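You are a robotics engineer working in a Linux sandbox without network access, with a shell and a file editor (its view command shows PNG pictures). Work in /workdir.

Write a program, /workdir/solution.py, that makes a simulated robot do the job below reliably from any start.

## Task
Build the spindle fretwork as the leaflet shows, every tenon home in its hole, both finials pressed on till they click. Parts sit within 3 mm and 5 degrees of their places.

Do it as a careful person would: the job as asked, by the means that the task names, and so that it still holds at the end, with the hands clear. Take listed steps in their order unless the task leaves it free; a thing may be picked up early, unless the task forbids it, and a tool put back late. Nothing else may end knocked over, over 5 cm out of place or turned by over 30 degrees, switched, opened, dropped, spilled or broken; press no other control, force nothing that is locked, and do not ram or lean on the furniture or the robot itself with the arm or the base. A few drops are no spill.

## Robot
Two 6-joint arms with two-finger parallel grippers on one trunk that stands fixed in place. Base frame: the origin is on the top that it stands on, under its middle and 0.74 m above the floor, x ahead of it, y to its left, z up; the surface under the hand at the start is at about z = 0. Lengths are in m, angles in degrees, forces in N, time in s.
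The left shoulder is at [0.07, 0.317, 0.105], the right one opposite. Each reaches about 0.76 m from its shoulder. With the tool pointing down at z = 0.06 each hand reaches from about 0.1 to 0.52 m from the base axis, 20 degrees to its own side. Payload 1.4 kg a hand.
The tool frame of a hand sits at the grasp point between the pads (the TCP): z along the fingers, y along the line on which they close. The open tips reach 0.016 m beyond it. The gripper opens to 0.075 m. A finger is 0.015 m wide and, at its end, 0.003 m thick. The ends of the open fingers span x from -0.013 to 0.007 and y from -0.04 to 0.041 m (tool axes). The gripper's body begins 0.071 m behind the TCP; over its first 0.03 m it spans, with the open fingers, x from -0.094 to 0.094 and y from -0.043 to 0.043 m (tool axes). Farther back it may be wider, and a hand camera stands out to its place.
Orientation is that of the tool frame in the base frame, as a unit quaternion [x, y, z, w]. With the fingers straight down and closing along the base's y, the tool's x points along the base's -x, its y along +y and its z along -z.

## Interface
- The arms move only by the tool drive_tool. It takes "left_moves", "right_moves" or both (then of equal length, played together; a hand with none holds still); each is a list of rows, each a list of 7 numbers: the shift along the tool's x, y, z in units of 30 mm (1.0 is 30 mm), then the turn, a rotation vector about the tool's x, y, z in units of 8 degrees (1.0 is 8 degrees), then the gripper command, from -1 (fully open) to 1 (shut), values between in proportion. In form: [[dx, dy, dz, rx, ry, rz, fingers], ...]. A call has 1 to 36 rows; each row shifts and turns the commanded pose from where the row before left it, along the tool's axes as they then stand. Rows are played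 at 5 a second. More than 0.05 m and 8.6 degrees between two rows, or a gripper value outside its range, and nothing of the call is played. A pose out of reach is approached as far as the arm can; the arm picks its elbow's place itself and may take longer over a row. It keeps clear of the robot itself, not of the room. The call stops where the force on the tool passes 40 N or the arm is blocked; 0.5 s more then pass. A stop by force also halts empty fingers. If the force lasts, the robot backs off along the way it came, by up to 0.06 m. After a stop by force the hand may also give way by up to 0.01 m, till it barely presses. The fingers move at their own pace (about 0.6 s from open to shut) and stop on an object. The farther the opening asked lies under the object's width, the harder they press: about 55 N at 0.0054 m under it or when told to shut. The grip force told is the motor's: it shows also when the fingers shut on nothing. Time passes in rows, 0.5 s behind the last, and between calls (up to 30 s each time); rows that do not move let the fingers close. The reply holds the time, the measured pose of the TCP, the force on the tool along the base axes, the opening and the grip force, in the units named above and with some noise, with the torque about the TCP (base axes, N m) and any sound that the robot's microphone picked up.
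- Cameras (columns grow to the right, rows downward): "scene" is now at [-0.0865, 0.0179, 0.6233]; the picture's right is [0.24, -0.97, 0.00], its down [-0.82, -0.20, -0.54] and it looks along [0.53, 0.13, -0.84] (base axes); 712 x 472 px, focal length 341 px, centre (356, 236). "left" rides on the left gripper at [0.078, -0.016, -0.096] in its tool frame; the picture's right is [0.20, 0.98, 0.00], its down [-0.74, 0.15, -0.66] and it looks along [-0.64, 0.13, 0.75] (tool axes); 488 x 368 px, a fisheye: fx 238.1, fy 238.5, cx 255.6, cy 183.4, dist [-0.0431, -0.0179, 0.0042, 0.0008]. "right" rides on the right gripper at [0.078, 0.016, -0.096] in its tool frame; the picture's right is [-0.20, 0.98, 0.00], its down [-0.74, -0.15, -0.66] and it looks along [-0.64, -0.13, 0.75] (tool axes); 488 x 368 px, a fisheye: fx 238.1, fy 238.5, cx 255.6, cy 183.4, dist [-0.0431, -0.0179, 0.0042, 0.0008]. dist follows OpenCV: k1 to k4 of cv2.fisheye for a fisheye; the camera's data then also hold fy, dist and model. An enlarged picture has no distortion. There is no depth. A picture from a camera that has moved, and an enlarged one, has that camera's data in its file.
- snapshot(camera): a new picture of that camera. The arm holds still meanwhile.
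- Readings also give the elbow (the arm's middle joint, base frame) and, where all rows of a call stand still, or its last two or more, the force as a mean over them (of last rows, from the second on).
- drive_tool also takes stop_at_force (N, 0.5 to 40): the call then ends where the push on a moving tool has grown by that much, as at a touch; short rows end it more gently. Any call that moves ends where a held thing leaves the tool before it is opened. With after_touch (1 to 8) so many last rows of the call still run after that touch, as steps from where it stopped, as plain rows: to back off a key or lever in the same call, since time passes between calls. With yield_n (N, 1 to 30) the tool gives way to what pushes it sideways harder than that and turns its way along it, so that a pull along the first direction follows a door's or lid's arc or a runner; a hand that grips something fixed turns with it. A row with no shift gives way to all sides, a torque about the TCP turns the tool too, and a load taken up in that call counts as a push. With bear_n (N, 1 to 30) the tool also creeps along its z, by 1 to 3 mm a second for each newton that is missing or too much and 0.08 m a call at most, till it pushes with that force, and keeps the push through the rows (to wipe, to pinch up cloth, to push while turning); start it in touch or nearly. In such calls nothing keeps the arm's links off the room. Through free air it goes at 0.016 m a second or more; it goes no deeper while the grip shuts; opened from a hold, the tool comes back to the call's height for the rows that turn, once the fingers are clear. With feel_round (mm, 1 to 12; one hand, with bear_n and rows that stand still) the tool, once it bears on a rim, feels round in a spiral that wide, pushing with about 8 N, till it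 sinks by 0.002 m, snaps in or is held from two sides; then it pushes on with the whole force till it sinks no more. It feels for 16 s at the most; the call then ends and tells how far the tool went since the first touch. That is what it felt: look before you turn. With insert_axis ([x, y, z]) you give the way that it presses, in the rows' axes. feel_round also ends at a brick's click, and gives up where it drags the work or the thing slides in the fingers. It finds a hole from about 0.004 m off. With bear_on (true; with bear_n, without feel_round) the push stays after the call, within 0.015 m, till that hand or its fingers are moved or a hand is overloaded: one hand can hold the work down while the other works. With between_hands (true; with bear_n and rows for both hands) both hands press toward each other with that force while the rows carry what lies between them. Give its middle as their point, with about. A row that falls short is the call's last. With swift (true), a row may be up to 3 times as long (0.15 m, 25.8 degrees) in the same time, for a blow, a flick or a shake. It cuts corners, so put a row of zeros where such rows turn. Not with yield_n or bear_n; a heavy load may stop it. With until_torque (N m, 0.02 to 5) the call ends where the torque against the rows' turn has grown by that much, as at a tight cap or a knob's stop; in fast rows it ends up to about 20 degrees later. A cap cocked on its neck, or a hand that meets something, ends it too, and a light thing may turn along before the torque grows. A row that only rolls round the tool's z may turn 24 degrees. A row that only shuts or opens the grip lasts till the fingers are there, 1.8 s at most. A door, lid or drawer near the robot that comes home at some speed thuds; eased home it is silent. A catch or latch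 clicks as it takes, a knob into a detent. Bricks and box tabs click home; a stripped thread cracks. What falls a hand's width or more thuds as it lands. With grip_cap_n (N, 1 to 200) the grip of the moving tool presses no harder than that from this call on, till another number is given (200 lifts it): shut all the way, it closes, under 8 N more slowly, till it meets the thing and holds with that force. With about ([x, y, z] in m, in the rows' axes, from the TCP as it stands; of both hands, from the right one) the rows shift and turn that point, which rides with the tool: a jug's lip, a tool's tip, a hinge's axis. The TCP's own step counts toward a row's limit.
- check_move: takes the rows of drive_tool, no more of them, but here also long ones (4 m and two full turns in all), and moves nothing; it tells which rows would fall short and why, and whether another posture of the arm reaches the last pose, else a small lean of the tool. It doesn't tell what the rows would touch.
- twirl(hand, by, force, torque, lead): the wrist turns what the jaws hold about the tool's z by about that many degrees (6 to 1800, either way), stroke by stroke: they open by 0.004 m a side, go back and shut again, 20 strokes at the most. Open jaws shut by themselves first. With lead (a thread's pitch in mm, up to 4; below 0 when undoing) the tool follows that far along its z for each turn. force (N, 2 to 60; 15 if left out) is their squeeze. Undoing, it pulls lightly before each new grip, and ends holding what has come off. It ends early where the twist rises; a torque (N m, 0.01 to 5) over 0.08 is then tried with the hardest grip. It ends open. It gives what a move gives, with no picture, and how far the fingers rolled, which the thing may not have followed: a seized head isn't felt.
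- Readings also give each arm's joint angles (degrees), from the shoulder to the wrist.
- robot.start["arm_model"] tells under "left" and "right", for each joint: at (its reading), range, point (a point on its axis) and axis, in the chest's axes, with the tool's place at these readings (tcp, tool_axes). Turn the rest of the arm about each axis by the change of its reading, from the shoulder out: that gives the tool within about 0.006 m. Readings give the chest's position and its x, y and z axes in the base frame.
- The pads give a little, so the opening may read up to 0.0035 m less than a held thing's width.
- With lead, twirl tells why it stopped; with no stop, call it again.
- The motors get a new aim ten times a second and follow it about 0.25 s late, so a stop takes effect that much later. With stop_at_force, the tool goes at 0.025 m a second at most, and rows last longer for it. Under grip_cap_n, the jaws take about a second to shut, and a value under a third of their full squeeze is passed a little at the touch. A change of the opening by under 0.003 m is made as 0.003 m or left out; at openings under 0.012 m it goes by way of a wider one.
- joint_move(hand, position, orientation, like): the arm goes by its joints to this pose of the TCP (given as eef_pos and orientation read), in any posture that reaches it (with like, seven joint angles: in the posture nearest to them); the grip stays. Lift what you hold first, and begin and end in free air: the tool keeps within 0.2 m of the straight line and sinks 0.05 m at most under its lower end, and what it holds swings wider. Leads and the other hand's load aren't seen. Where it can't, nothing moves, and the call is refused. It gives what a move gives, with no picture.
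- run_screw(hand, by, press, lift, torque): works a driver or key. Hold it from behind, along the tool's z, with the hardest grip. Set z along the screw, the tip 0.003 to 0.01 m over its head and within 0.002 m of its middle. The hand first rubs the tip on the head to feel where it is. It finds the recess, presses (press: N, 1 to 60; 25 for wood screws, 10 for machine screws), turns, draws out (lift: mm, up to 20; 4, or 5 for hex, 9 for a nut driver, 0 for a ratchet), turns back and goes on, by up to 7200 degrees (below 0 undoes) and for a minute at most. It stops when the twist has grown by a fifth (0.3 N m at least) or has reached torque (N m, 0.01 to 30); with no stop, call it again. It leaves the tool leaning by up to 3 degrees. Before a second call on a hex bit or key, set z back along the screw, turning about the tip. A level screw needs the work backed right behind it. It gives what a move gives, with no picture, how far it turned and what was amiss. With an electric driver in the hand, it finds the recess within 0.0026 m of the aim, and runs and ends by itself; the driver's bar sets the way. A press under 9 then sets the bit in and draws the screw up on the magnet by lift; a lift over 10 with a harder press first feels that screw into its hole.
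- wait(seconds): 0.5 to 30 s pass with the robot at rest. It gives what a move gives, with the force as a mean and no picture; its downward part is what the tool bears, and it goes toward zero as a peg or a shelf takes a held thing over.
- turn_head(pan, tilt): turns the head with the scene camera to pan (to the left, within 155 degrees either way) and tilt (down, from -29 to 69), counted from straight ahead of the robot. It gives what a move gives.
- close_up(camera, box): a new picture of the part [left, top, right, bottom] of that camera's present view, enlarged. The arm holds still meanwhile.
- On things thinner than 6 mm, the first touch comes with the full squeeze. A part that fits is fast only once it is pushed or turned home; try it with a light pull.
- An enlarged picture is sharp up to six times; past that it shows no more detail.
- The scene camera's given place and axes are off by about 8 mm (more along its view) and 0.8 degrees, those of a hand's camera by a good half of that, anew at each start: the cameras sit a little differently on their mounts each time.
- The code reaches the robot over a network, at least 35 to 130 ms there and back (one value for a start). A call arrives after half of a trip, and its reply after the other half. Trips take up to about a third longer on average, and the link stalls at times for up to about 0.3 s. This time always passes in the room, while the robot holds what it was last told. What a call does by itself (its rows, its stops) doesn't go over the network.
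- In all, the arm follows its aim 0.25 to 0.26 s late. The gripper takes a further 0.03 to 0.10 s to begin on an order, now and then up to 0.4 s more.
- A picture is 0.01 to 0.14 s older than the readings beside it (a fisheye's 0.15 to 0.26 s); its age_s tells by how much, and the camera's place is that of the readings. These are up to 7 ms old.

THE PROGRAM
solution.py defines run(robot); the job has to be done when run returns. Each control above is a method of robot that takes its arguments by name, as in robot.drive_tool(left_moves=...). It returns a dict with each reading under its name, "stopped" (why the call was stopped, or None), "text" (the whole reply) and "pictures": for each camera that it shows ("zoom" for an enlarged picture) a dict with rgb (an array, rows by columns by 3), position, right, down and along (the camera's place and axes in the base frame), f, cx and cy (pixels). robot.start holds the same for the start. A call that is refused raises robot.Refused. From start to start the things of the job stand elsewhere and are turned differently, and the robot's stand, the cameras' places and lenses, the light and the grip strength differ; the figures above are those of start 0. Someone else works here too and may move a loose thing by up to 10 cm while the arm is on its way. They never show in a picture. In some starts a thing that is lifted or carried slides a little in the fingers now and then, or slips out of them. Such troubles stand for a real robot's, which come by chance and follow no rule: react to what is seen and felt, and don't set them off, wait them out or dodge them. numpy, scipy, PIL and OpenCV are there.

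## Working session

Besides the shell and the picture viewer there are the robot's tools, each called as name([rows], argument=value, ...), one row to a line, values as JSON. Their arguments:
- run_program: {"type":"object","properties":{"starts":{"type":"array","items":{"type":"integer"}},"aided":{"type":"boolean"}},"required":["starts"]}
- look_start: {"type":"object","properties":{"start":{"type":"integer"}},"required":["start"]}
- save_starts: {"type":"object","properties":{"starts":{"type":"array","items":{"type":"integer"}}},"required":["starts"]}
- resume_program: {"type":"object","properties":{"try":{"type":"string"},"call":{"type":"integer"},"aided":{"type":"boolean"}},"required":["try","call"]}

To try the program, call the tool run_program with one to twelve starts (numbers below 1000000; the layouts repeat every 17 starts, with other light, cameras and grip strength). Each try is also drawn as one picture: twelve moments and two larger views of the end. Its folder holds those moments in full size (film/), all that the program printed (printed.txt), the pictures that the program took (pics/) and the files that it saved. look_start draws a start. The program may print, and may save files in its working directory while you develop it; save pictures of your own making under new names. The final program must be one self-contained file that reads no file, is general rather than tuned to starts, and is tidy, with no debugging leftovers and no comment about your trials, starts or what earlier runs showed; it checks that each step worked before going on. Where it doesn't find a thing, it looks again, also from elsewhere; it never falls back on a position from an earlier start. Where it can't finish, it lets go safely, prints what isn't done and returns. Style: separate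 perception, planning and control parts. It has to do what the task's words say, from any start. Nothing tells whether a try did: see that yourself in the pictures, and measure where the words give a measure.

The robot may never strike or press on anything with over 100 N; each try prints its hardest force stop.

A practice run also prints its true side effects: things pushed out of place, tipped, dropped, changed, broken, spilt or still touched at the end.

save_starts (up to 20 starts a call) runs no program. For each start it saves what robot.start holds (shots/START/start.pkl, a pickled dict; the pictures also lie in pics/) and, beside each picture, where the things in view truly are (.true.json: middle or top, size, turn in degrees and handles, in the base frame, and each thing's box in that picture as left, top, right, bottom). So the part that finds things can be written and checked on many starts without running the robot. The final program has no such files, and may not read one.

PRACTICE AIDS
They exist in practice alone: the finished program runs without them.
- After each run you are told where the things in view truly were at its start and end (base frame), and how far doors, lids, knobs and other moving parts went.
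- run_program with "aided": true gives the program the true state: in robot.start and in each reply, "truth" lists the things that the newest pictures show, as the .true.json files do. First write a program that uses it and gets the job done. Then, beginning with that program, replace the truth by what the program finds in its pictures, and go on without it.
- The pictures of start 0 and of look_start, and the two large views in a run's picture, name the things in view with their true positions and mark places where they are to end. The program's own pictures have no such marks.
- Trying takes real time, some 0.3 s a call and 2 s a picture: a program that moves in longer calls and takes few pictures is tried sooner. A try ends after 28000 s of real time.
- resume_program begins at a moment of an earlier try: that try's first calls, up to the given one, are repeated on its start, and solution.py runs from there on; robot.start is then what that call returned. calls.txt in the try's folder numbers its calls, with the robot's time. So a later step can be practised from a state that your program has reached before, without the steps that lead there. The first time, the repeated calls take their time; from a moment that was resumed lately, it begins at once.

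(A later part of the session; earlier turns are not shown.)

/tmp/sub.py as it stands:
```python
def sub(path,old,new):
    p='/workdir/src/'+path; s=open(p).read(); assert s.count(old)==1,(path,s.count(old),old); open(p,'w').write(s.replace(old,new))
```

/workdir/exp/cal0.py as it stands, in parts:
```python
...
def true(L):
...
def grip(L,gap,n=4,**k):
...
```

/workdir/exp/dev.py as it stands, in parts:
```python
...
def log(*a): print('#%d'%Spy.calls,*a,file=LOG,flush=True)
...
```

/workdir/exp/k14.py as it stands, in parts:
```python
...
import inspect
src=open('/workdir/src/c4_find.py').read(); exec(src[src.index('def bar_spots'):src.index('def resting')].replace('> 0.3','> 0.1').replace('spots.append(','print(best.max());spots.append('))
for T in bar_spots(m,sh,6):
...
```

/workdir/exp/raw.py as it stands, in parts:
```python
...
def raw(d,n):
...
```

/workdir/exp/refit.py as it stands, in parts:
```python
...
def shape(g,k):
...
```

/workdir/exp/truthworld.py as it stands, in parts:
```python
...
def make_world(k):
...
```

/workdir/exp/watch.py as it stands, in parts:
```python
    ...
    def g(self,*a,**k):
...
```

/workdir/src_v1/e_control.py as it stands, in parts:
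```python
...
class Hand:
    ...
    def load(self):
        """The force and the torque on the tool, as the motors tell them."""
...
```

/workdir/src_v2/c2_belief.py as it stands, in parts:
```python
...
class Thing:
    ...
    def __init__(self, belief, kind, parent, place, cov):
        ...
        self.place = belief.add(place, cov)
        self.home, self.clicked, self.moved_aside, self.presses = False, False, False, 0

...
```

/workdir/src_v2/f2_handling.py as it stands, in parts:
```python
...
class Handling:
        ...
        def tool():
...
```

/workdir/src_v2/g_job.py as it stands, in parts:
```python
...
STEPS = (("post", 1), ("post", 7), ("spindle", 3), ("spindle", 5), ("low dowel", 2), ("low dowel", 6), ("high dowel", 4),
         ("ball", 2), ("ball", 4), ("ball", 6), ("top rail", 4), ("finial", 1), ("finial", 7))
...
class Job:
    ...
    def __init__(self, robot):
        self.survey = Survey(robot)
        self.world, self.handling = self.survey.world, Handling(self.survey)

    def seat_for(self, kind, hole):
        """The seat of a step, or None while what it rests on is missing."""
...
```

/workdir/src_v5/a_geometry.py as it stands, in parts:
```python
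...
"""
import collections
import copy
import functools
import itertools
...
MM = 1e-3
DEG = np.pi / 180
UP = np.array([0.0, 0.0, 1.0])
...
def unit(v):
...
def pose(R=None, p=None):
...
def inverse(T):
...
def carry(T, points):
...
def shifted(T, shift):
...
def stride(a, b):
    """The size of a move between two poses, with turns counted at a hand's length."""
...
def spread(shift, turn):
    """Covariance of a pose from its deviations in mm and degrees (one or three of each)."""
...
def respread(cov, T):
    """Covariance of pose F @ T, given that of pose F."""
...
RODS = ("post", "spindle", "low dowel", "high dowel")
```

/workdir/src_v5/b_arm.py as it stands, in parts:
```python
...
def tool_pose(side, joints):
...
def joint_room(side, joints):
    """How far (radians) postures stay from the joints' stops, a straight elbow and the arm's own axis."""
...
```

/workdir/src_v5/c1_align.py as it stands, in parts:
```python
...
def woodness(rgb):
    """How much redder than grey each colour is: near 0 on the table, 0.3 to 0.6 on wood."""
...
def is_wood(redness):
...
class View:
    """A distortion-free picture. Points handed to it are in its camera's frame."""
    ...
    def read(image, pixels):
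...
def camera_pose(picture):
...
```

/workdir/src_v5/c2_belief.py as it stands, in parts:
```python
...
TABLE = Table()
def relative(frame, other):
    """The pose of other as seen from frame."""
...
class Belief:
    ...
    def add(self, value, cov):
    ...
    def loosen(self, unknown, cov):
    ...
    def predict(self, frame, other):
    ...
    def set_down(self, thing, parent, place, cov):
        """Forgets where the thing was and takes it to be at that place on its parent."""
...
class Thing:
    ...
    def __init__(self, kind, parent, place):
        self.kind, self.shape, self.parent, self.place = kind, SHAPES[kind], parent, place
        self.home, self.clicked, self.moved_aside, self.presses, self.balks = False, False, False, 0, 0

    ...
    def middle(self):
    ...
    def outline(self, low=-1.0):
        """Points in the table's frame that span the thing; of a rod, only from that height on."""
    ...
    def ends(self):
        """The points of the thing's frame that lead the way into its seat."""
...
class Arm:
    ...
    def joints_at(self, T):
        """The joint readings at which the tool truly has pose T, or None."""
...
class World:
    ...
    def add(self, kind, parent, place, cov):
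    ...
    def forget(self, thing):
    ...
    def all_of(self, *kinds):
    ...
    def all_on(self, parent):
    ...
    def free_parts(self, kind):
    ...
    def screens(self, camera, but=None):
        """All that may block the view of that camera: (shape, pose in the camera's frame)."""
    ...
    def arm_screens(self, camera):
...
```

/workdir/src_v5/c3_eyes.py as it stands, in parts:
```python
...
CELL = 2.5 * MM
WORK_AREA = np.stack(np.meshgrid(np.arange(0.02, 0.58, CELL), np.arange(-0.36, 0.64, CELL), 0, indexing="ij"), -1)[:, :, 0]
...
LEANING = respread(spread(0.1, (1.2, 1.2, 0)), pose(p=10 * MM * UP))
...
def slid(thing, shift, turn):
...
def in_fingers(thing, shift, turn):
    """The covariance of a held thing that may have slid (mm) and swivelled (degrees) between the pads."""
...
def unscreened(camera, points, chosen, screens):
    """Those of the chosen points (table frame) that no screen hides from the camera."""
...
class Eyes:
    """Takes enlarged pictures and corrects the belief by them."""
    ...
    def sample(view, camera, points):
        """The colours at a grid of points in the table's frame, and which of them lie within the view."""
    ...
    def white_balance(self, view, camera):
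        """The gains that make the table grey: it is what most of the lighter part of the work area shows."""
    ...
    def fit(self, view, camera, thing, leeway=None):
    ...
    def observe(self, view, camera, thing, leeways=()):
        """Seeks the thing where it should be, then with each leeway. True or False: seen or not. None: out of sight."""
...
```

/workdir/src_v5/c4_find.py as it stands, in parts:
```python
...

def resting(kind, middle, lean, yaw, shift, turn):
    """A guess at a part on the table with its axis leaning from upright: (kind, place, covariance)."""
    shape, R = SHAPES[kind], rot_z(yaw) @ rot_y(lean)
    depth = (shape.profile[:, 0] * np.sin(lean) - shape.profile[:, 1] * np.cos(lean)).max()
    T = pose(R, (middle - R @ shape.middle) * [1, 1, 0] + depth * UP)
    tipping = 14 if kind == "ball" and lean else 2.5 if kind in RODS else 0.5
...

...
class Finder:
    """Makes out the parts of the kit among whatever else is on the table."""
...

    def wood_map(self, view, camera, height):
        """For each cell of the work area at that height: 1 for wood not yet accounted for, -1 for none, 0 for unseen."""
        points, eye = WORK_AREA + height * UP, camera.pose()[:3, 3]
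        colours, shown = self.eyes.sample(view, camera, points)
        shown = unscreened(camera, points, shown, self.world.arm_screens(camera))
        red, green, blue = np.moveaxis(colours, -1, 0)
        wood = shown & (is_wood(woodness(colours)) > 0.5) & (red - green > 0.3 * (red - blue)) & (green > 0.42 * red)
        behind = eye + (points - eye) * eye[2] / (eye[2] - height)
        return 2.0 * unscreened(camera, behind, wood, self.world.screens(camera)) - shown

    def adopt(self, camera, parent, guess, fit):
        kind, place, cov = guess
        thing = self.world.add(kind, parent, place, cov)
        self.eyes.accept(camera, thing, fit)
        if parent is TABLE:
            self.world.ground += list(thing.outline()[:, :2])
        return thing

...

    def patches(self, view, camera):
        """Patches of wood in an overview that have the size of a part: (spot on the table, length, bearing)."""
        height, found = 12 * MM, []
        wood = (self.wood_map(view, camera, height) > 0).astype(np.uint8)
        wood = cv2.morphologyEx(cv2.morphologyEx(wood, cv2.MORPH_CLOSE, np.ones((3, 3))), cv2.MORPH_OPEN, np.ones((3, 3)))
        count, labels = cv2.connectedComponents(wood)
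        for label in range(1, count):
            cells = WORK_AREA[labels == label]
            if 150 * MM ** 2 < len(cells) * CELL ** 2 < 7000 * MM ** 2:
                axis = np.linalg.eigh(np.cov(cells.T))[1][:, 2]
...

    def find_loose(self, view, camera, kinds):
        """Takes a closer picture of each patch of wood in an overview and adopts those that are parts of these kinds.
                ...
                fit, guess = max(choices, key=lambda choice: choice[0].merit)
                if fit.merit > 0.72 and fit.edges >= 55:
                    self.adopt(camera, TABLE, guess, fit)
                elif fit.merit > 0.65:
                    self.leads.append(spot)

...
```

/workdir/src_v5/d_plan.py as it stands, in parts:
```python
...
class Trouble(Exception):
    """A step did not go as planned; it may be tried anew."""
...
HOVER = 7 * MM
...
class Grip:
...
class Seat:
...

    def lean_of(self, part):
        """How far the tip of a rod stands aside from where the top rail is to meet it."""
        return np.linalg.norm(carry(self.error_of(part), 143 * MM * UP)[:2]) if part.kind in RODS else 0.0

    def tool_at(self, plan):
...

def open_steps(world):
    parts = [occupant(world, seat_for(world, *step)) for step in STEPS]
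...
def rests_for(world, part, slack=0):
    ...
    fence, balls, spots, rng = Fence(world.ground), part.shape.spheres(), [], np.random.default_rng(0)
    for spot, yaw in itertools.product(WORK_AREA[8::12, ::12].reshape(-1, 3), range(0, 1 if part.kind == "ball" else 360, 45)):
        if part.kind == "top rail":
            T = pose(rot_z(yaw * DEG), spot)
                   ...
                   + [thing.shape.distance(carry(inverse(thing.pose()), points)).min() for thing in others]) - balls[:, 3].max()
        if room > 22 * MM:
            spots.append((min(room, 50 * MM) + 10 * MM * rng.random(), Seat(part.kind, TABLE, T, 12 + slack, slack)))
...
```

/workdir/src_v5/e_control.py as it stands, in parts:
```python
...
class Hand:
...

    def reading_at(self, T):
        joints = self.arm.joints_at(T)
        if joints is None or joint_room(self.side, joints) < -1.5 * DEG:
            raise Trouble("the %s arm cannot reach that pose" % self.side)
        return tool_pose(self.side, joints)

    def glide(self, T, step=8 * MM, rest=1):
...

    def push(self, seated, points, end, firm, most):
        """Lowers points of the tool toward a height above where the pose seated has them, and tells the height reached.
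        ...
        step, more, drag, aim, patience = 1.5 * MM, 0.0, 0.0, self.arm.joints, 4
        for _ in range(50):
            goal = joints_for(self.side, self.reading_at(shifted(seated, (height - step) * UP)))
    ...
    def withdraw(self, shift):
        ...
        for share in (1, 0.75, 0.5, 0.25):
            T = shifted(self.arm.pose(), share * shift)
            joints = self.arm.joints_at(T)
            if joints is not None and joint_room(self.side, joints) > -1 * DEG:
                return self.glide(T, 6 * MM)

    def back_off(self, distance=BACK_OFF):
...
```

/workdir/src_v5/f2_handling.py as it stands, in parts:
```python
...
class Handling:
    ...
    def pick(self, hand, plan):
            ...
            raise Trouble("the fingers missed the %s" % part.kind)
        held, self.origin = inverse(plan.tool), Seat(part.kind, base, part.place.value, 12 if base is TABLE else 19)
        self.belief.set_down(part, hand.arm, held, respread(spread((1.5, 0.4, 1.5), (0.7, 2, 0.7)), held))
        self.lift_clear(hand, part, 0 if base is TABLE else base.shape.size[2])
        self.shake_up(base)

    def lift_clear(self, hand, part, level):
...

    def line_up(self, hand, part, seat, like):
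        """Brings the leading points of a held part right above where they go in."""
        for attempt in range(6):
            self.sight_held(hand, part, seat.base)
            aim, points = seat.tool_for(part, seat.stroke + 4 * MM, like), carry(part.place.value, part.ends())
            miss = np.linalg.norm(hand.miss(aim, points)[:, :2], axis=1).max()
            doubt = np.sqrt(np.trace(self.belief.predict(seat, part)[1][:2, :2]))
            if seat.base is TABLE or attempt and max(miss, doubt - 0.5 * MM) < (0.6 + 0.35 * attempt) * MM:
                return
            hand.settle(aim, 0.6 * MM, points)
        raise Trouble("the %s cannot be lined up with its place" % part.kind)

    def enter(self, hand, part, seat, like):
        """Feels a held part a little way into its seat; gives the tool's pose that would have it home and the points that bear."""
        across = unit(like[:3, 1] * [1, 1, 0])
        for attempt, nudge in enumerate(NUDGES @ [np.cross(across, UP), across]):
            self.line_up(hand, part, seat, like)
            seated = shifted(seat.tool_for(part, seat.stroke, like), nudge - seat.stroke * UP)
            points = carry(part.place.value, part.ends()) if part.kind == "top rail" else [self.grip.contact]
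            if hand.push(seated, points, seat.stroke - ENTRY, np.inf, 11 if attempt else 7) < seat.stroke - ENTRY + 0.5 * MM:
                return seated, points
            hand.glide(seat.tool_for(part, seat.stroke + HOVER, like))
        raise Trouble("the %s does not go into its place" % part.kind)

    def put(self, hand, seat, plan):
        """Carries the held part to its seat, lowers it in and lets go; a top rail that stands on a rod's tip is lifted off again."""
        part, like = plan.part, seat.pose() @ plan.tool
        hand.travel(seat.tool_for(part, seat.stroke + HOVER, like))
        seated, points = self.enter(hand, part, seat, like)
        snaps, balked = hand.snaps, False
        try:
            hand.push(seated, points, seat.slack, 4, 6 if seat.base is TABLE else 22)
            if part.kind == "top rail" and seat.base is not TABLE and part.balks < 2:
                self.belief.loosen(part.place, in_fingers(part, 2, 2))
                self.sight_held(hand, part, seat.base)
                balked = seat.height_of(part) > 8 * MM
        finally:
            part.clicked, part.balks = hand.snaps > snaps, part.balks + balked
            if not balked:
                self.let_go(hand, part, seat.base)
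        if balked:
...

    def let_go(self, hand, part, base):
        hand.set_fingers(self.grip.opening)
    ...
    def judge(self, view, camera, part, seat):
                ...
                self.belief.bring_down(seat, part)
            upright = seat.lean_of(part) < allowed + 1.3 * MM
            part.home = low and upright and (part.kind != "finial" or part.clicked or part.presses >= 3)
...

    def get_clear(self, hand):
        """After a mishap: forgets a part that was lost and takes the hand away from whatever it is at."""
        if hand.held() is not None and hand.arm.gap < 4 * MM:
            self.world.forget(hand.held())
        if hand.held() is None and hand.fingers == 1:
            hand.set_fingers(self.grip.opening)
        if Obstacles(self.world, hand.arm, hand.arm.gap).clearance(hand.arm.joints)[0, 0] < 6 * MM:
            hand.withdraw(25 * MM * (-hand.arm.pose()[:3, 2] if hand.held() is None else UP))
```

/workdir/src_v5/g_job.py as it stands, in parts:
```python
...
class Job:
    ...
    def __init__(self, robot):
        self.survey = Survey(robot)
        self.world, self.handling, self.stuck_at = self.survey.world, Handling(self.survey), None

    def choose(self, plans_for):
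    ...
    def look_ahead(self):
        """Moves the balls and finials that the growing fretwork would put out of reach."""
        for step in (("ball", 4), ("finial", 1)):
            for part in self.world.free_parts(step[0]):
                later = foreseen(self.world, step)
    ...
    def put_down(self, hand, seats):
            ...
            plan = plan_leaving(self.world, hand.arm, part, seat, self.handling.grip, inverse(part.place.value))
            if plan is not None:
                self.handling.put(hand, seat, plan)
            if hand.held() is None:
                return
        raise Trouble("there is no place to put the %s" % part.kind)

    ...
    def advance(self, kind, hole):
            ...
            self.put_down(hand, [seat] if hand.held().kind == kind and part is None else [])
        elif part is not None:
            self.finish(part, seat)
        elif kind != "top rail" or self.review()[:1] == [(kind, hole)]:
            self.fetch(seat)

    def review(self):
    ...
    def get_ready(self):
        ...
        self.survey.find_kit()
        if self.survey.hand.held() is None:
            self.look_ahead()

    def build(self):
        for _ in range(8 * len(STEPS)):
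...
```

View /workdir/pics/m.png

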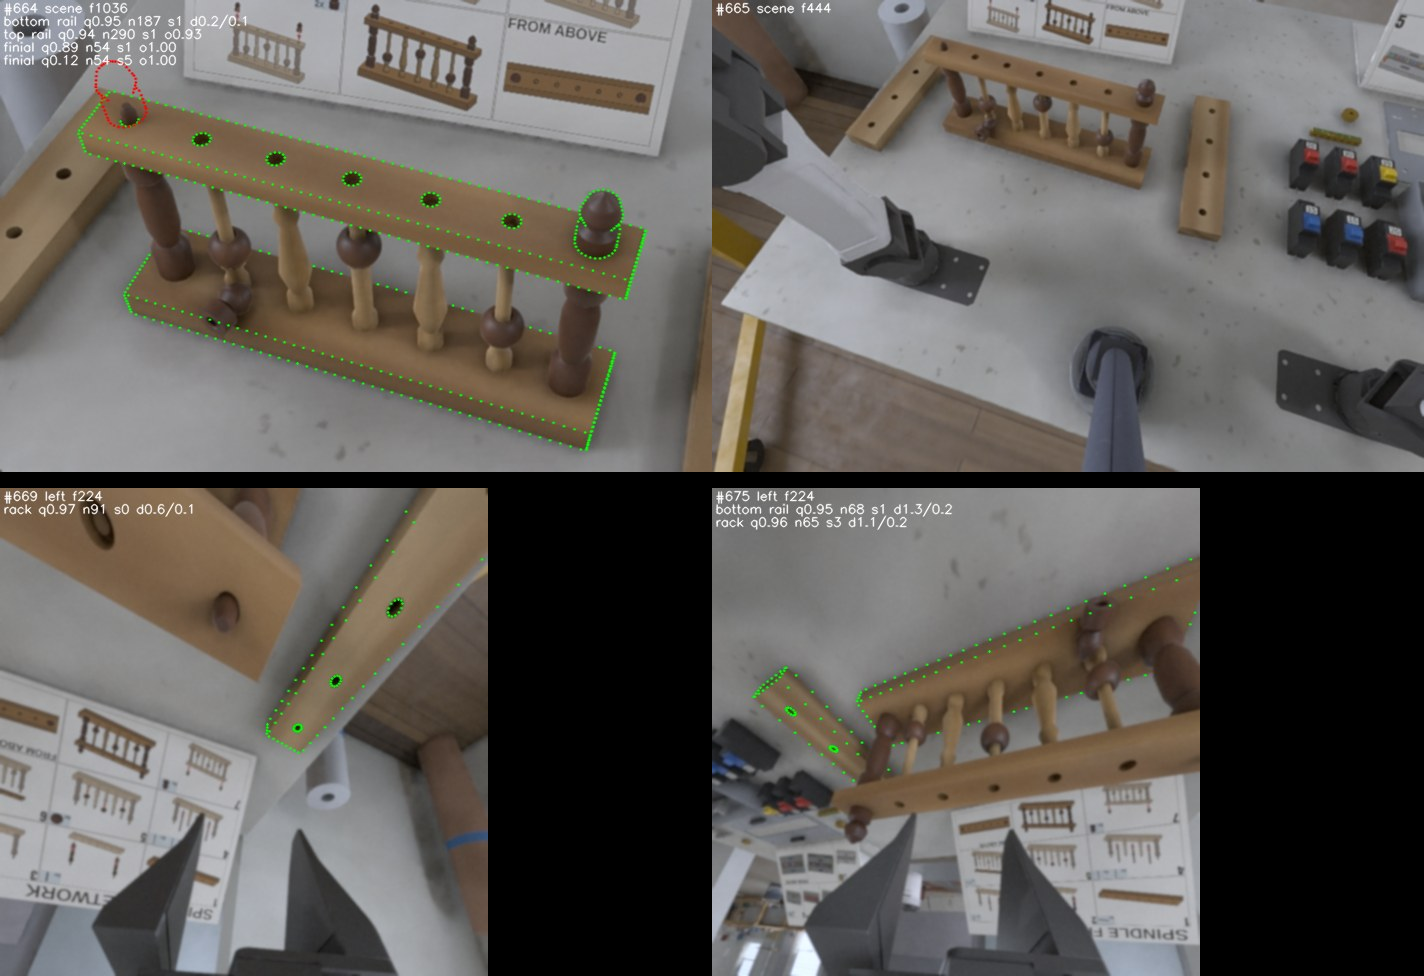

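```bash
cd /tmp && cat > e1.py <<'E'
from sub import sub
# ---- control
sub('e_control.py','''    def reading_at(self, T):
        joints = self.arm.joints_at(T)
        if joints is None or joint_room(self.side, joints) < -1.5 * DEG:
            raise Trouble("the %s arm cannot reach that pose" % self.side)
        return tool_pose(self.side, joints)
''','''    def reaches(self, T, room):
        joints = self.arm.joints_at(T)
        return joints is not None and joint_room(self.side, joints) > room

    def reading_at(self, T):
        if not self.reaches(T, -1.5 * DEG):
            raise Trouble("the %s arm cannot reach that pose" % self.side)
        return tool_pose(self.side, self.arm.joints_at(T))
''')
sub('e_control.py','''            T = shifted(self.arm.pose(), share * shift)
            joints = self.arm.joints_at(T)
            if joints is not None and joint_room(self.side, joints) > -1 * DEG:
                return self.glide(T, 6 * MM)
''','''            T = shifted(self.arm.pose(), share * shift)
            if self.reaches(T, -1 * DEG):
                return self.glide(T, 6 * MM)
''')
sub('e_control.py','def push(self, seated, points, end, firm, most):','def push(self, seated, points, end, firm, most, steps=50):')
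sub('e_control.py','for _ in range(50):','for _ in range(steps):')
# ---- plan
sub('d_plan.py','''    def lean_of(self, part):
        """How far the tip of a rod stands aside from where the top rail is to meet it."""
        return np.linalg.norm(carry(self.error_of(part), 143 * MM * UP)[:2]) if part.kind in RODS else 0.0
''','''    def lean_of(self, part):
        """Which way and how far the tip of a rod stands aside from where the top rail is to meet it."""
        return carry(self.error_of(part), 143 * MM * UP) * [1, 1, 0] * (part.kind in RODS)
''')
sub('d_plan.py','''def open_steps(world):''','''def seat_over_tips(world, seat):
    """The top rail's seat as it is entered over the rods between the posts: shifted to midway between their leans."""
    seats = [seat_for(world, kind, hole) for hole, kind in ROD_IN_HOLE.items() if kind != "post"]
    leans = np.array([inner.lean_of(occupant(world, inner)) for inner in seats])
    return Seat(seat.kind, seat.base, shifted(seat.place, (leans.min(0) + leans.max(0)) / 2), 13)


def open_steps(world):''')
sub('d_plan.py','''    for spot, yaw in itertools.product(WORK_AREA[8::12, ::12].reshape(-1, 3), range(0, 1 if part.kind == "ball" else 360, 45)):
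''','''    yaws, least = {"ball": ([0], 22), "top rail": (range(0, 180, 12), 10)}.get(part.kind, (range(0, 360, 45), 22))
    for spot, yaw in itertools.product(WORK_AREA[8::12, ::12].reshape(-1, 3), yaws):
''')
sub('d_plan.py','if room > 22 * MM:','if room > least * MM:')
# ---- handling
sub('f2_handling.py','''        held, self.origin = inverse(plan.tool), Seat(part.kind, base, part.place.value, 12 if base is TABLE else 19)
        self.belief.set_down(part, hand.arm, held, respread(spread((1.5, 0.4, 1.5), (0.7, 2, 0.7)), held))
        self.lift_clear(hand, part, 0 if base is TABLE else base.shape.size[2])
''','''        held, self.origin = inverse(plan.tool), Seat(part.kind, base, part.place.value, 12 if base is TABLE else 19)
        level = max(part.outline()[:, 2].min(), 0) if base is TABLE else base.shape.size[2]
        self.belief.set_down(part, hand.arm, held, respread(spread((1.5, 0.4, 1.5), (0.7, 2, 0.7)), held))
        self.lift_clear(hand, part, level)
''')
s=open('/workdir/src/f2_handling.py').read()
a=s.index('    def line_up('); b=s.index('    def let_go(')
s=s[:a]+'''    def line_up(self, hand, part, seat, like):
        """Brings the leading points of a held part right above where they go in."""
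        for attempt in range(6):
            self.sight_held(hand, part, seat.base)
            aim, points = seat.tool_for(part, seat.stroke + 4 * MM, like), carry(part.place.value, part.ends())
            miss = np.linalg.norm(hand.miss(aim, points) * [1, 1, 0.2], axis=1).max()
            doubt = np.sqrt(np.trace(self.belief.predict(seat, part)[1][:2, :2]))
            if attempt and max(miss, doubt - 0.5 * MM) < (0.6 + 0.35 * attempt) * MM:
                return
            hand.settle(aim, 0.6 * MM, points)
        raise Trouble("the %s cannot be lined up with its place" % part.kind)

    def bearing_points(self, part):
        """The points of the tool that are to go straight down."""
        return carry(part.place.value, part.ends()) if part.kind == "top rail" else [self.grip.contact]

    def enter(self, hand, part, seat, like):
        """Feels a held part a little way into its seat; gives the tool's pose that would have it home."""
        across = unit(like[:3, 1] * [1, 1, 0])
        for attempt, nudge in enumerate(NUDGES @ [np.cross(across, UP), across]):
            self.line_up(hand, part, seat, like)
            seated, depth = shifted(seat.tool_for(part, seat.stroke, like), nudge - seat.stroke * UP), seat.stroke - ENTRY
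            if hand.push(seated, self.bearing_points(part), depth, np.inf, 11 if attempt else 7, 14) < depth + 0.5 * MM:
                return seated
            hand.glide(seat.tool_for(part, seat.stroke + HOVER, like))
        raise Trouble("the %s does not go into its place" % part.kind)

    def lower_rail(self, hand, rail, seat, seated, *limits):
        """Pushes the held top rail as Hand.push does, then looks how high it stands, for it swivels if one end is held up."""
        hand.push(seated, self.bearing_points(rail), *limits)
        self.belief.loosen(rail.place, in_fingers(rail, 1.5, 1.5))
        for rod in self.world.all_on(seat.base):
            self.belief.loosen(rod.place, 0.3 * LEANING)
        self.sight_held(hand, rail, seat.base)
        return seat.height_of(rail)

    def thread(self, hand, rail, seat, like):
        """Works the top rail, which is on the posts, lightly over the tips of the rods between them and down; tells if it went."""
        for nudge in NUDGES @ seat.pose()[:3, :2].T:
            tips = seat_over_tips(self.world, seat)
            self.line_up(hand, rail, tips, like)
            seated = shifted(tips.tool_for(rail, 0, like), 0.7 * nudge)
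            if self.lower_rail(hand, rail, seat, seated, 6 * MM, np.inf, 7, 9) < 10.5 * MM:
                if self.lower_rail(hand, rail, seat, seat.tool_for(rail, 0, like), 0, 4, 14, 16) < 9 * MM:
                    return True
            hand.glide(tips.tool_for(rail, tips.stroke + HOVER, like))
            if np.linalg.norm(relative(seat, seat_over_tips(self.world, seat))[:3, 3]) > 2.5 * MM:
                break
        return False

    def put(self, hand, seat, plan):
        """Carries the held part to well above its seat, lowers it in and lets go; a top rail that balks is lifted off again."""
        part, like = plan.part, seat.pose() @ plan.tool
        hovers = [seat.tool_for(part, seat.stroke + HOVER + more * MM, like) for more in (24, 16, 8, 0)]
        hand.travel(next((hover for hover in hovers if hand.reaches(hover, 2 * DEG)), hovers[-1]))
        if seat.base is TABLE:
            return self.lay_down(hand, part, seat, like)
        seated, snaps = self.enter(hand, part, seat, like), hand.snaps
        if part.kind != "top rail":
            try:
                hand.push(seated, self.bearing_points(part), seat.slack, 4, 22)
            finally:
                part.clicked = hand.snaps > snaps
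                self.let_go(hand, part, seat.base)
        elif self.thread(hand, part, seat, like):
            self.let_go(hand, part, seat.base)
        else:
            return self.lift_clear(hand, part, seat.pose()[2, 3] + seat.stroke)
        self.inspect(hand.camera, part, seat)

    def lay_down(self, hand, part, seat, like):
        """Lowers the held part onto the table by feel, so that it need not be seen."""
        self.glance_at_held(hand, part)
        hand.glide(seat.tool_for(part, seat.stroke + 4 * MM, like))
        hand.push(seat.tool_for(part, 0, like), self.bearing_points(part), seat.slack, 4, 6)
        self.let_go(hand, part, TABLE)

    def glance_at_held(self, hand, part):
        with contextlib.suppress(Trouble):
            self.sight_held(hand, part)

'''+s[b:]
a=s.index('    def get_clear(')
s=s[:a]+'''    def get_clear(self, hand):
        """After a mishap: forgets a part that was lost, finds how one that is still held sits now and takes the hand away."""
        if hand.held() is not None and hand.arm.gap < 4 * MM:
            self.world.forget(hand.held())
        part = hand.held()
        if part is None and hand.fingers == 1:
            hand.set_fingers(self.grip.opening)
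        for _ in range(1 if part is None else 4):
            if part is not None:
                self.glance_at_held(hand, part)
            if Obstacles(self.world, hand.arm, hand.arm.gap).clearance(hand.arm.joints)[0, 0] > 6 * MM:
                return
            hand.withdraw(-25 * MM * hand.arm.pose()[:3, 2] if part is None else 18 * MM * UP)
'''
open('/workdir/src/f2_handling.py','w').write(s)
sub('f2_handling.py','upright = seat.lean_of(part) < allowed + 1.3 * MM','upright = np.linalg.norm(seat.lean_of(part)) < allowed + 1.3 * MM')
sub('a_geometry.py','import collections\n','import collections\nimport contextlib\n')
sub('c2_belief.py','self.home, self.clicked, self.moved_aside, self.presses, self.balks = False, False, False, 0, 0','self.home, self.clicked, self.moved_aside, self.presses = False, False, False, 0')
E
python3 e1.py; cd /workdir; for d in runs/02[568]_start*; do grep "push end .* firm inf" $d/log.txt; done | awk '{n=NF-11; c[n]++} END{for(k in c)print k,c[k]}' | sort -n | tr '\n' ';'; echo; for d in runs/02[568]_start*; do sed -n '/put .* top rail.* 154/,/push end 0/p' $d/log.txt | grep "push end 0" | awk '{print NF-11}'; done | tr '\n' ' '
```

```text
3 1;4 53;5 205;6 90;7 31;8 6;9 9;11 1;
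8 12 8 7 8 9 8 10 8 7 11 11 9 8 7 9 8 10 21 9 7 48 7 51 7 10 9 
```

```bash
cd /tmp && cat > e2.py <<'E'
from sub import sub
s=open('/workdir/src/f2_handling.py').read()
a=s.index('    def thread('); b=s.index('    def lay_down(')
s=s[:a]+'''    def thread(self, hand, rail, seat, like):
        """Works the top rail, which is on the posts, lightly over the tips of the rods between them and then down."""
        for nudge in 0.7 * NUDGES @ seat.pose()[:3, :2].T:
            tips = seat_over_tips(self.world, seat)
            if np.linalg.norm(relative(seat, tips)[:3, 3]) > 2.8 * MM:
                break
            self.line_up(hand, rail, tips, like)
            if (self.lower_rail(hand, rail, seat, shifted(tips.tool_for(rail, 0, like), nudge), 6 * MM, np.inf, 7, 9) < 10.5 * MM
                    and self.lower_rail(hand, rail, seat, seat.tool_for(rail, 0, like), 0, 4, 14, 16) < 9 * MM):
                return
            hand.glide(tips.tool_for(rail, tips.stroke + HOVER, like))
        raise Trouble("the top rail does not go over the rods")

    def put(self, hand, seat, plan):
        """Carries the held part to well above its seat, lowers it in and lets go."""
        part, like = plan.part, seat.pose() @ plan.tool
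        hovers = [seat.tool_for(part, seat.stroke + HOVER + more * MM, like) for more in (24, 16, 8, 0)]
        hand.travel(next((hover for hover in hovers if hand.reaches(hover, 2 * DEG)), hovers[-1]))
        if seat.base is TABLE:
            return self.lay_down(hand, part, seat, like)
        seated, snaps = self.enter(hand, part, seat, like), hand.snaps
        if part.kind == "top rail":
            self.thread(hand, part, seat, like)
        try:
            if part.kind != "top rail":
                hand.push(seated, self.bearing_points(part), seat.slack, 4, 22)
        finally:
            part.clicked = hand.snaps > snaps
            self.let_go(hand, part, seat.base)
        self.inspect(hand.camera, part, seat)

'''+s[b:]
open('/workdir/src/f2_handling.py','w').write(s)
sub('g_job.py','''            if plan is not None:
                self.handling.put(hand, seat, plan)
            if hand.held() is None:
                return
''','''            if plan is not None:
                return self.handling.put(hand, seat, plan)
''')
sub('g_job.py','''        self.world, self.handling, self.stuck_at = self.survey.world, Handling(self.survey), None
''','''        self.world, self.handling = self.survey.world, Handling(self.survey)
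        self.stuck_at, self.planned_round = None, None
''')
sub('g_job.py','''        """Moves the balls and finials that the growing fretwork would put out of reach."""
''','''        """Moves the balls and finials that the growing fretwork would put out of reach."""
        self.planned_round = self.world.all_of("bottom rail")[0].pose()
''')
sub('g_job.py','''        elif part is not None:
            self.finish(part, seat)
''','''        elif part is not None:
            self.finish(part, seat)
        elif self.planned_round is None or stride(self.planned_round, self.world.all_of("bottom rail")[0].pose()) > 6 * MM:
            self.look_ahead()
''')
sub('g_job.py','''        if self.survey.hand.held() is None:
            self.look_ahead()

''','''        self.planned_round = None

''')
# ---- finder
sub('c4_find.py','''def resting(kind, middle, lean, yaw, shift, turn):
    """A guess at a part on the table with its axis leaning from upright: (kind, place, covariance)."""
''','''def resting(kind, spot, lean, yaw, shift, turn):
    """A guess at a part that lies on a spot of the table or of a bar, with its axis leaning: (kind, place, covariance)."""
''')
sub('c4_find.py','T = pose(R, (middle - R @ shape.middle) * [1, 1, 0] + depth * UP)','T = pose(R, spot - R @ shape.middle * [1, 1, 0] + depth * UP)')
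s=open('/workdir/src/c4_find.py').read()
a=s.index('    def wood_map('); b=s.index('    def adopt(')
s=s[:a]+'''    def wood_map(self, view, camera, height):
        """For each cell of the work area at that height: 1 for wood not yet accounted for, -1 for none, 0 for unseen."""
        points = WORK_AREA + height * UP
        colours, shown = self.eyes.sample(view, camera, points)
        shown = unscreened(camera, points, shown, self.world.arm_screens(camera))
        return 2.0 * unscreened(camera, behind(camera, points, 0), shown & is_timber(colours), self.world.screens(camera)) - shown

    def dark_map(self, view, camera, bar, height):
        """Which cells of the work area at that height over a bar show darker wood than its own, not yet accounted for."""
        points = WORK_AREA + (bar.shape.size[2] + height) * UP
        colours, shown = self.eyes.sample(view, camera, points)
        ground = behind(camera, points, bar.shape.size[2])
        shown &= (np.abs(carry(inverse(bar.pose()), ground)) < bar.shape.half - MM)[..., :2].all(-1)
        shown = unscreened(camera, ground, shown & is_timber(colours), self.world.screens(camera, bar))
        return shown & (colours.mean(-1) < 0.75 * np.median(colours[shown].mean(-1))) if shown.any() else shown

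'''+s[b:]
a=s.index('    def patches('); b=s.index('    def find_loose(')
s=s[:a]+'''    def patches(self, view, camera):
        """Patches of wood in an overview that have the size of a part: (spot on the table or on a bar, length, bearing)."""
        found = patches_in(self.wood_map(view, camera, 12 * MM) > 0, 0)
        for bar in self.world.all_on(TABLE):
            if isinstance(bar.shape, Bar):
                found += patches_in(self.dark_map(view, camera, bar, 12 * MM), bar.shape.size[2])
        return found

'''+s[b:]
s=s.replace('''def resting(''','''def behind(camera, points, level):
    """Where the camera's lines of sight through some points meet a level."""
    eye = camera.pose()[:3, 3]
    return eye + (points - eye) * (eye[2] - level) / (eye[2] - points[..., 2:])


def is_timber(colours):
    red, green, blue = np.moveaxis(colours, -1, 0)
    return (is_wood(woodness(colours)) > 0.5) & (red - green > 0.3 * (red - blue)) & (green > 0.42 * red)


def patches_in(marked, level):
    """The patches of marked cells of the work area that have the size of a part: (spot at that level, length, bearing)."""
    square, found = np.ones((3, 3)), []
    marked = cv2.morphologyEx(cv2.morphologyEx(marked.astype(np.uint8), cv2.MORPH_CLOSE, square), cv2.MORPH_OPEN, square)
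    count, labels = cv2.connectedComponents(marked)
    for label in range(1, count):
        cells = WORK_AREA[labels == label] + level * UP
        if 150 * MM ** 2 < len(cells) * CELL ** 2 < 7000 * MM ** 2:
            axis = np.linalg.eigh(np.cov(cells.T))[1][:, 2]
            along = (cells - cells.mean(0)) @ axis
            length, spot = np.ptp(along), cells.mean(0) + axis * (along.min() + along.max()) / 2
            ends = (-1, 1) if 55 * MM < length <= 85 * MM else (0,)
            found += [(spot + end * axis * (length / 2 - 18 * MM), length, np.arctan2(axis[1], axis[0]))
                      for end in ends if length < 220 * MM]
    return found


def resting(''',1)
open('/workdir/src/c4_find.py','w').write(s)
E
python3 e2.py; cd /workdir; grep -n "resting(" src/*.py exp/s1.py | cut -c1-170
cat > exp/t9.py <<'E'
from truthworld import *
from raw import raw
np.set_printoptions(precision=1,suppress=True,linewidth=200)
d='/workdir/runs/028_start38'
w,start=make_world(4)
p0=load(d+'/pics/000_scene.png'); sc=w.cameras['scene']; sc.lens=p0; sc.mount.value=camera_pose(p0)
for t in w.all_on(TABLE): w.ground+=list(t.outline()[:,:2])
for kind,hole in STEPS[:12]:
    seat=seat_for(w,kind,hole); parts=w.free_parts(kind)
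    if parts: w.belief.set_down(parts[0],seat.base,seat.place,spread(.3,.3))
    else: w.add(kind,seat.base,seat.place,spread(.3,.3))
for f in w.free_parts('finial'): w.forget(f)
class R:
    def close_up(s,camera,box): print('closer',np.array(box)); return {'pictures':{'zoom':load(raw(d,664))}}
eyes=Eyes(R(),w); fd=Finder(eyes); sc.balance=eyes.white_balance(View(load(raw(d,665)),np.ones(3)),sc)
v=View(load(raw(d,664)),sc.balance); rail=w.all_of('bottom rail')[0]; print(eyes.observe(v,sc,rail,[slid(rail,3,2)]),eyes.observe(v,sc,w.all_of('top rail')[0]))
ov=View(load(raw(d,665)),sc.balance)
for r in w.all_of('rack'): print(eyes.observe(ov,sc,r,[slid(r,5,3)]))
for s,l,b in fd.patches(ov,sc): print(s/MM,l/MM)
fd.find_loose(ov,sc,['finial']); print([ (f.middle()/MM,f.pose()[:3,2]*10) for f in w.free_parts('finial')],fd.leads)
part=w.free_parts('finial')[0]; seat=seat_for(w,'finial',7)
def tilt_of(g): return round((180-np.degrees(np.arctan2(g.tool[0,2],g.tool[2,2]))+180)%360-180)
for a in w.arms.values():
    p=plan_transfer(w,a,part,part.pose(),seat,grips_for('finial')); print(a.side,p and p.merit)
    print([(tilt_of(g),round(g.width/MM),round(q.merit,1)) for g in grips_for('finial')+spare_grips('finial') for q in [plan_taking(w,a,part,part.pose(),g)] if q])
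E
cd exp; OMP_NUM_THREADS=1 python3 t9.py
```

```text
src/c4_find.py:56:def resting(kind, spot, lean, yaw, shift, turn):
src/c4_find.py:69:        return [[resting(kind, spot, 90 * DEG, bearing + flip, 10, 4) for kind in RODS for flip in (0, np.pi)]]
src/c4_find.py:71:    return [[resting("ball", spot, 0, 0, 6, 0)] + [resting("finial", spot, 90 * DEG, yaw, 6, 12) for yaw in yaws],
src/c4_find.py:72:            [resting("finial", spot, 0, 0, 6, 0)]
src/c4_find.py:73:            + [resting("ball", spot, lean * DEG, yaw, 6, 0) for lean in (30, 60, 88) for yaw in yaws[::1 + (lean == 30)]]]
src/d_plan.py:407:            T = resting(part.kind, spot, 0 if part.kind == "ball" else 90 * DEG, yaw * DEG, 0, 0)[1]
exp/s1.py:47:        T=pose(rot_z(yaw*.1)@part.pose()[:3,:3],spot*[1,1,0]) if part.kind=='top rail' else resting(part.kind,spot,0 if part.kind=='ball' else 90*DEG,yaw,0,0
True True
True
True
[ 34.8 581.9   0. ] 117.156600978557
[ 453.2 -294.6    0. ] 67.59622753484123
[ 452.8 -263.     0. ] 67.59622753484123
[485.8  48.8   0. ] 14.94945122064677
[ 526.3 -309.3    0. ] 20.044296523794323
[571.4 235.    0. ] 105.64275846974836
[319.2 270.6  24. ] 64.69162106321932
[290.7 273.9  24. ] 64.69162106321932
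[308.1  70.   24. ] 20.614937199879073
[309.5 121.7  24. ] 15.982247099290959
[320.  172.5  24. ] 35.29904663157059
[323.4 221.6  24. ] 35.35616340969204
closer [481.7 209.4 570.7 268.4]
closer [469.3 206.8 558.3 265.8]
closer [357.9 172.8 446.9 231.8]
closer [486.  190.2 575.  249.2]
closer [265.3 193.2 354.3 252.2]
closer [260.  201.1 349.  260.1]
closer [337.2 214.7 426.2 273.7]
closer [317.8 209.4 406.8 268.4]
closer [300.2 201.6 389.2 260.6]
closer [283.1 196.3 372.1 255.3]
[] [array([0.5, 0. , 0. ]), array([0.3, 0.3, 0. ]), array([0.3, 0.3, 0. ]), array([0.3, 0.1, 0. ])]Traceback (most recent call last):
  File "/workdir/exp/t9.py", line 21, in <module>
    part=w.free_parts('finial')[0]; seat=seat_for(w,'finial',7)
         ~~~~~~~~~~~~~~~~~~~~~~^^^
IndexError: list index out of range
```

```bash
cd /workdir && cat > exp/c9.py <<'E'
from lib import *
np.set_printoptions(precision=2,suppress=True,linewidth=200)
for k in range(17):
    p=load(f'/workdir/shots/{k}/pics/000_scene.png'); T=json.load(open(f'/workdir/shots/{k}/pics/000_scene.true.json'))['things']; out=[]
    for name in ('wide bottom rail','drilled offcut','drilled ball','acorn finial'):
        cs=[]
        for t in T:
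            if t['name']==name:
                l,tp,r,b=[int(x) for x in t['box']]; q=p['rgb'][max(tp,0):b,max(l,0):r].reshape(-1,3).astype(float); q=q[woodness(q)>.15]
                if len(q)>20: cs.append(np.median(q,0))
        if cs: c=np.median(cs,0); out.append('%s L%3.0f rg%.2f gb%.2f'%(name.split()[-1][:4],c.mean(),np.log(c[0]/c[1]),np.log(c[1]/c[2])))
    print(k,' | '.join(out))
E
cd exp; python3 c9.py
```

```text
0 rail L 56 rg0.34 gb0.50 | ball L 32 rg0.38 gb0.31 | fini L 29 rg0.35 gb0.32
1 rail L 67 rg0.39 gb0.58 | ball L 28 rg0.42 gb0.46 | fini L 29 rg0.39 gb0.35
2 rail L 55 rg0.32 gb0.48 | ball L 31 rg0.37 gb0.28 | fini L 33 rg0.36 gb0.24
3 rail L 72 rg0.35 gb0.50 | ball L 36 rg0.32 gb0.25 | fini L 35 rg0.35 gb0.24
4 rail L 58 rg0.37 gb0.56 | ball L 38 rg0.35 gb0.29 | fini L 32 rg0.35 gb0.29
5 rail L111 rg0.37 gb0.52 | ball L 49 rg0.31 gb0.24 | fini L 46 rg0.37 gb0.32
6 rail L 52 rg0.35 gb0.60 | ball L 34 rg0.38 gb0.37 | fini L 22 rg0.37 gb0.44
7 rail L 66 rg0.42 gb0.55 | ball L 32 rg0.44 gb0.41 | fini L 30 rg0.45 gb0.29
8 rail L 54 rg0.33 gb0.52 | ball L 31 rg0.34 gb0.31 | fini L 31 rg0.34 gb0.28
9 rail L 71 rg0.33 gb0.44 | ball L 36 rg0.30 gb0.21 | fini L 34 rg0.35 gb0.20
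10 rail L 48 rg0.40 gb0.55 | ball L 25 rg0.45 gb0.43 | fini L 25 rg0.41 gb0.38
11 rail L 55 rg0.36 gb0.54 | ball L 26 rg0.41 gb0.34 | fini L 28 rg0.42 gb0.33
12 rail L 56 rg0.34 gb0.45 | ball L 35 rg0.39 gb0.32 | fini L 30 rg0.40 gb0.31
13 rail L 63 rg0.36 gb0.63 | ball L 32 rg0.32 gb0.45 | fini L 31 rg0.37 gb0.45
14 rail L 53 rg0.34 gb0.59 | ball L 35 rg0.35 gb0.38 | fini L 36 rg0.33 gb0.35Traceback (most recent call last):
  File "/workdir/exp/c9.py", line 9, in <module>
    l,tp,r,b=[int(x) for x in t['box']]; q=p['rgb'][max(tp,0):b,max(l,0):r].reshape(-1,3).astype(float); q=q[woodness(q)>.15]
                              ~^^^^^^^
KeyError: 'box'
```

```bash
cd /tmp && cat > e3.py <<'E'
from sub import sub
sub('c4_find.py','''        """Which cells of the work area at that height over a bar show darker wood than its own, not yet accounted for."""''','''        """Which cells at that height over a bar show wood that is darker and, unlike a shadow, less yellow than its own."""''')
sub('c4_find.py','''        return shown & (colours.mean(-1) < 0.75 * np.median(colours[shown].mean(-1))) if shown.any() else shown
''','''        green, yellow = colours[..., 1], (colours[..., 1] + 3) / (colours[..., 2] + 3)
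        return shown & (green < 0.8 * np.median(green[shown])) & (yellow < 0.9 * np.median(yellow[shown])) if shown.any() else shown
''')
E
python3 e3.py; cd /workdir/exp; sed -i "s/^fd.find_loose/_t=Eyes.try_out\ndef _n(s,*a):\n    f=_t(s,*a); b=max(f,key=lambda x:x.merit); print('  ',a[3][f.index(b)][0],'%.2f n%d o%.2f'%(b.merit,b.edges,b.open_share),(sc.pose()@b.T)[:3,3]\/MM); return f\nEyes.try_out=_n\nfd.find_loose/" t9.py; OMP_NUM_THREADS=1 python3 t9.py
```

```text
True True
True
True
[ 34.8 581.9   0. ] 117.156600978557
[ 453.2 -294.6    0. ] 67.59622753484123
[ 452.8 -263.     0. ] 67.59622753484123
[485.8  48.8   0. ] 14.94945122064677
[ 526.3 -309.3    0. ] 20.044296523794323
[571.4 235.    0. ] 105.64275846974836
[285.2 286.7  24. ] 25.204584150639175
closer [481.7 209.4 570.7 268.4]
   ball 0.00 n0 o0.00 [ 453.2 -294.6   13. ]
   finial 0.00 n0 o0.00 [ 453.2 -294.6    0. ]
closer [469.3 206.8 558.3 265.8]
   ball 0.00 n0 o0.00 [ 452.8 -263.    13. ]
   finial 0.00 n0 o0.00 [ 452.8 -263.     0. ]
closer [357.9 172.8 446.9 231.8]
   ball 0.67 n32 o0.70 [476.6  50.9  12.8]
   ball 0.82 n19 o0.41 [474.6  50.9  14.7]
closer [486.  190.2 575.  249.2]
   ball 0.00 n0 o0.00 [ 526.3 -309.3   13. ]
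   finial 0.00 n0 o0.00 [ 526.3 -309.3    0. ]
closer [254.6 201.6 343.6 260.6]
   finial 0.70 n71 o1.00 [271.2 290.4  35.9]
   ball 0.60 n44 o1.00 [273.3 279.   38.7]
[] [array([0.5, 0. , 0. ]), array([0.3, 0.3, 0. ])]Traceback (most recent call last):
  File "/workdir/exp/t9.py", line 25, in <module>
    part=w.free_parts('finial')[0]; seat=seat_for(w,'finial',7)
         ~~~~~~~~~~~~~~~~~~~~~~^^^
IndexError: list index out of range
```

```bash
cd /tmp && cat > e4.py <<'E'
from sub import sub
sub('c4_find.py','''                if fit.merit > 0.72 and fit.edges >= 55:
                    self.adopt(camera, TABLE, guess, fit)
                elif fit.merit > 0.65:
''','''                merit = fit.merit + (0.1 if spot[2] > 0 else 0)  # wood stands out less on wood
                if merit > 0.72 and fit.edges >= 55:
                    self.adopt(camera, TABLE, guess, fit)
                elif merit > 0.65:
''')
E
python3 e4.py; cd /workdir/exp; OMP_NUM_THREADS=1 python3 t9.py | tail -5 | cut -c1-900
```

```text
[(array([290.9, 284.5,  36. ]), array([ 9.6, -2.8, -0. ]))] [array([0.5, 0. , 0. ])]
left None
[]
right None
[]
```

```bash
cd /workdir/exp; sed -n '/^def arm_balls/,/^def /p;/^LINK_BALLS/,/^$/p;/^def finger/,/^$/p' ../src/b_arm.py | head -70; cat >> t9.py <<'E'
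for a in w.arms.values():
    print([(t,dp,round(q.merit,1)) for dp in (7,11,14) for t in list(range(20,165,5))+list(range(-160,-15,5)) for q in [plan_taking(w,a,part,part.pose(),Grip((0,0,7),dp,t,24,0))] if q])
E
OMP_NUM_THREADS=1 python3 t9.py | tail -2 | cut -c1-900
```

```text
LINK_BALLS = {
    0: string_of_balls((0, 0, -70, 48), (20, 0, 0, 55), 3),
    1: string_of_balls((0, 0, 40, 45), (0, 0, 264, 48), 7),
    2: string_of_balls((-45, 0, 20, 45), (-60, 0, 245, 40), 8),
    3: np.r_[string_of_balls((-35, 0, 35, 36), (-35, 0, 74, 36), 2), string_of_balls((-70, 0, 74, 34), (0, 0, 74, 36), 2)],
}
POLE = Cloud(string_of_balls((0, 0, 0, 50), (0, 0, 600, 45), 16))
FOOT = Bar((72, 200, 60))

def finger_hulls(gap):
    """Both fingers as convex pieces in the tool's frame."""
    return [Convex([(x * MM, sign * (gap / 2 + y * MM), z * MM)
                    for z, least, most, thick in rows for x in (least, most) for y in (0, thick)])
            for sign in (-1, 1) for rows in (FINGER[:3], FINGER[2:])]

def arm_balls(side, joints, gap, load=()):
    """Centres (postures by balls by 3) and radii for the whole arm; load holds further balls in the tool's frame."""
    frames = link_poses(side, np.atleast_2d(joints))
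    groups = {**LINK_BALLS, 6: np.r_[hand_balls(side, round(gap / MM)), np.reshape(load, (-1, 4))]}
    centres = [balls[:, :3] @ frames[k][:, :3, :3].transpose(0, 2, 1) + frames[k][:, None, :3, 3] for k, balls in groups.items()]
    return np.concatenate(centres, 1), np.concatenate([balls[:, 3] for balls in groups.values()])


def foot_clearance(side, joints, gap):
[]
[]
```

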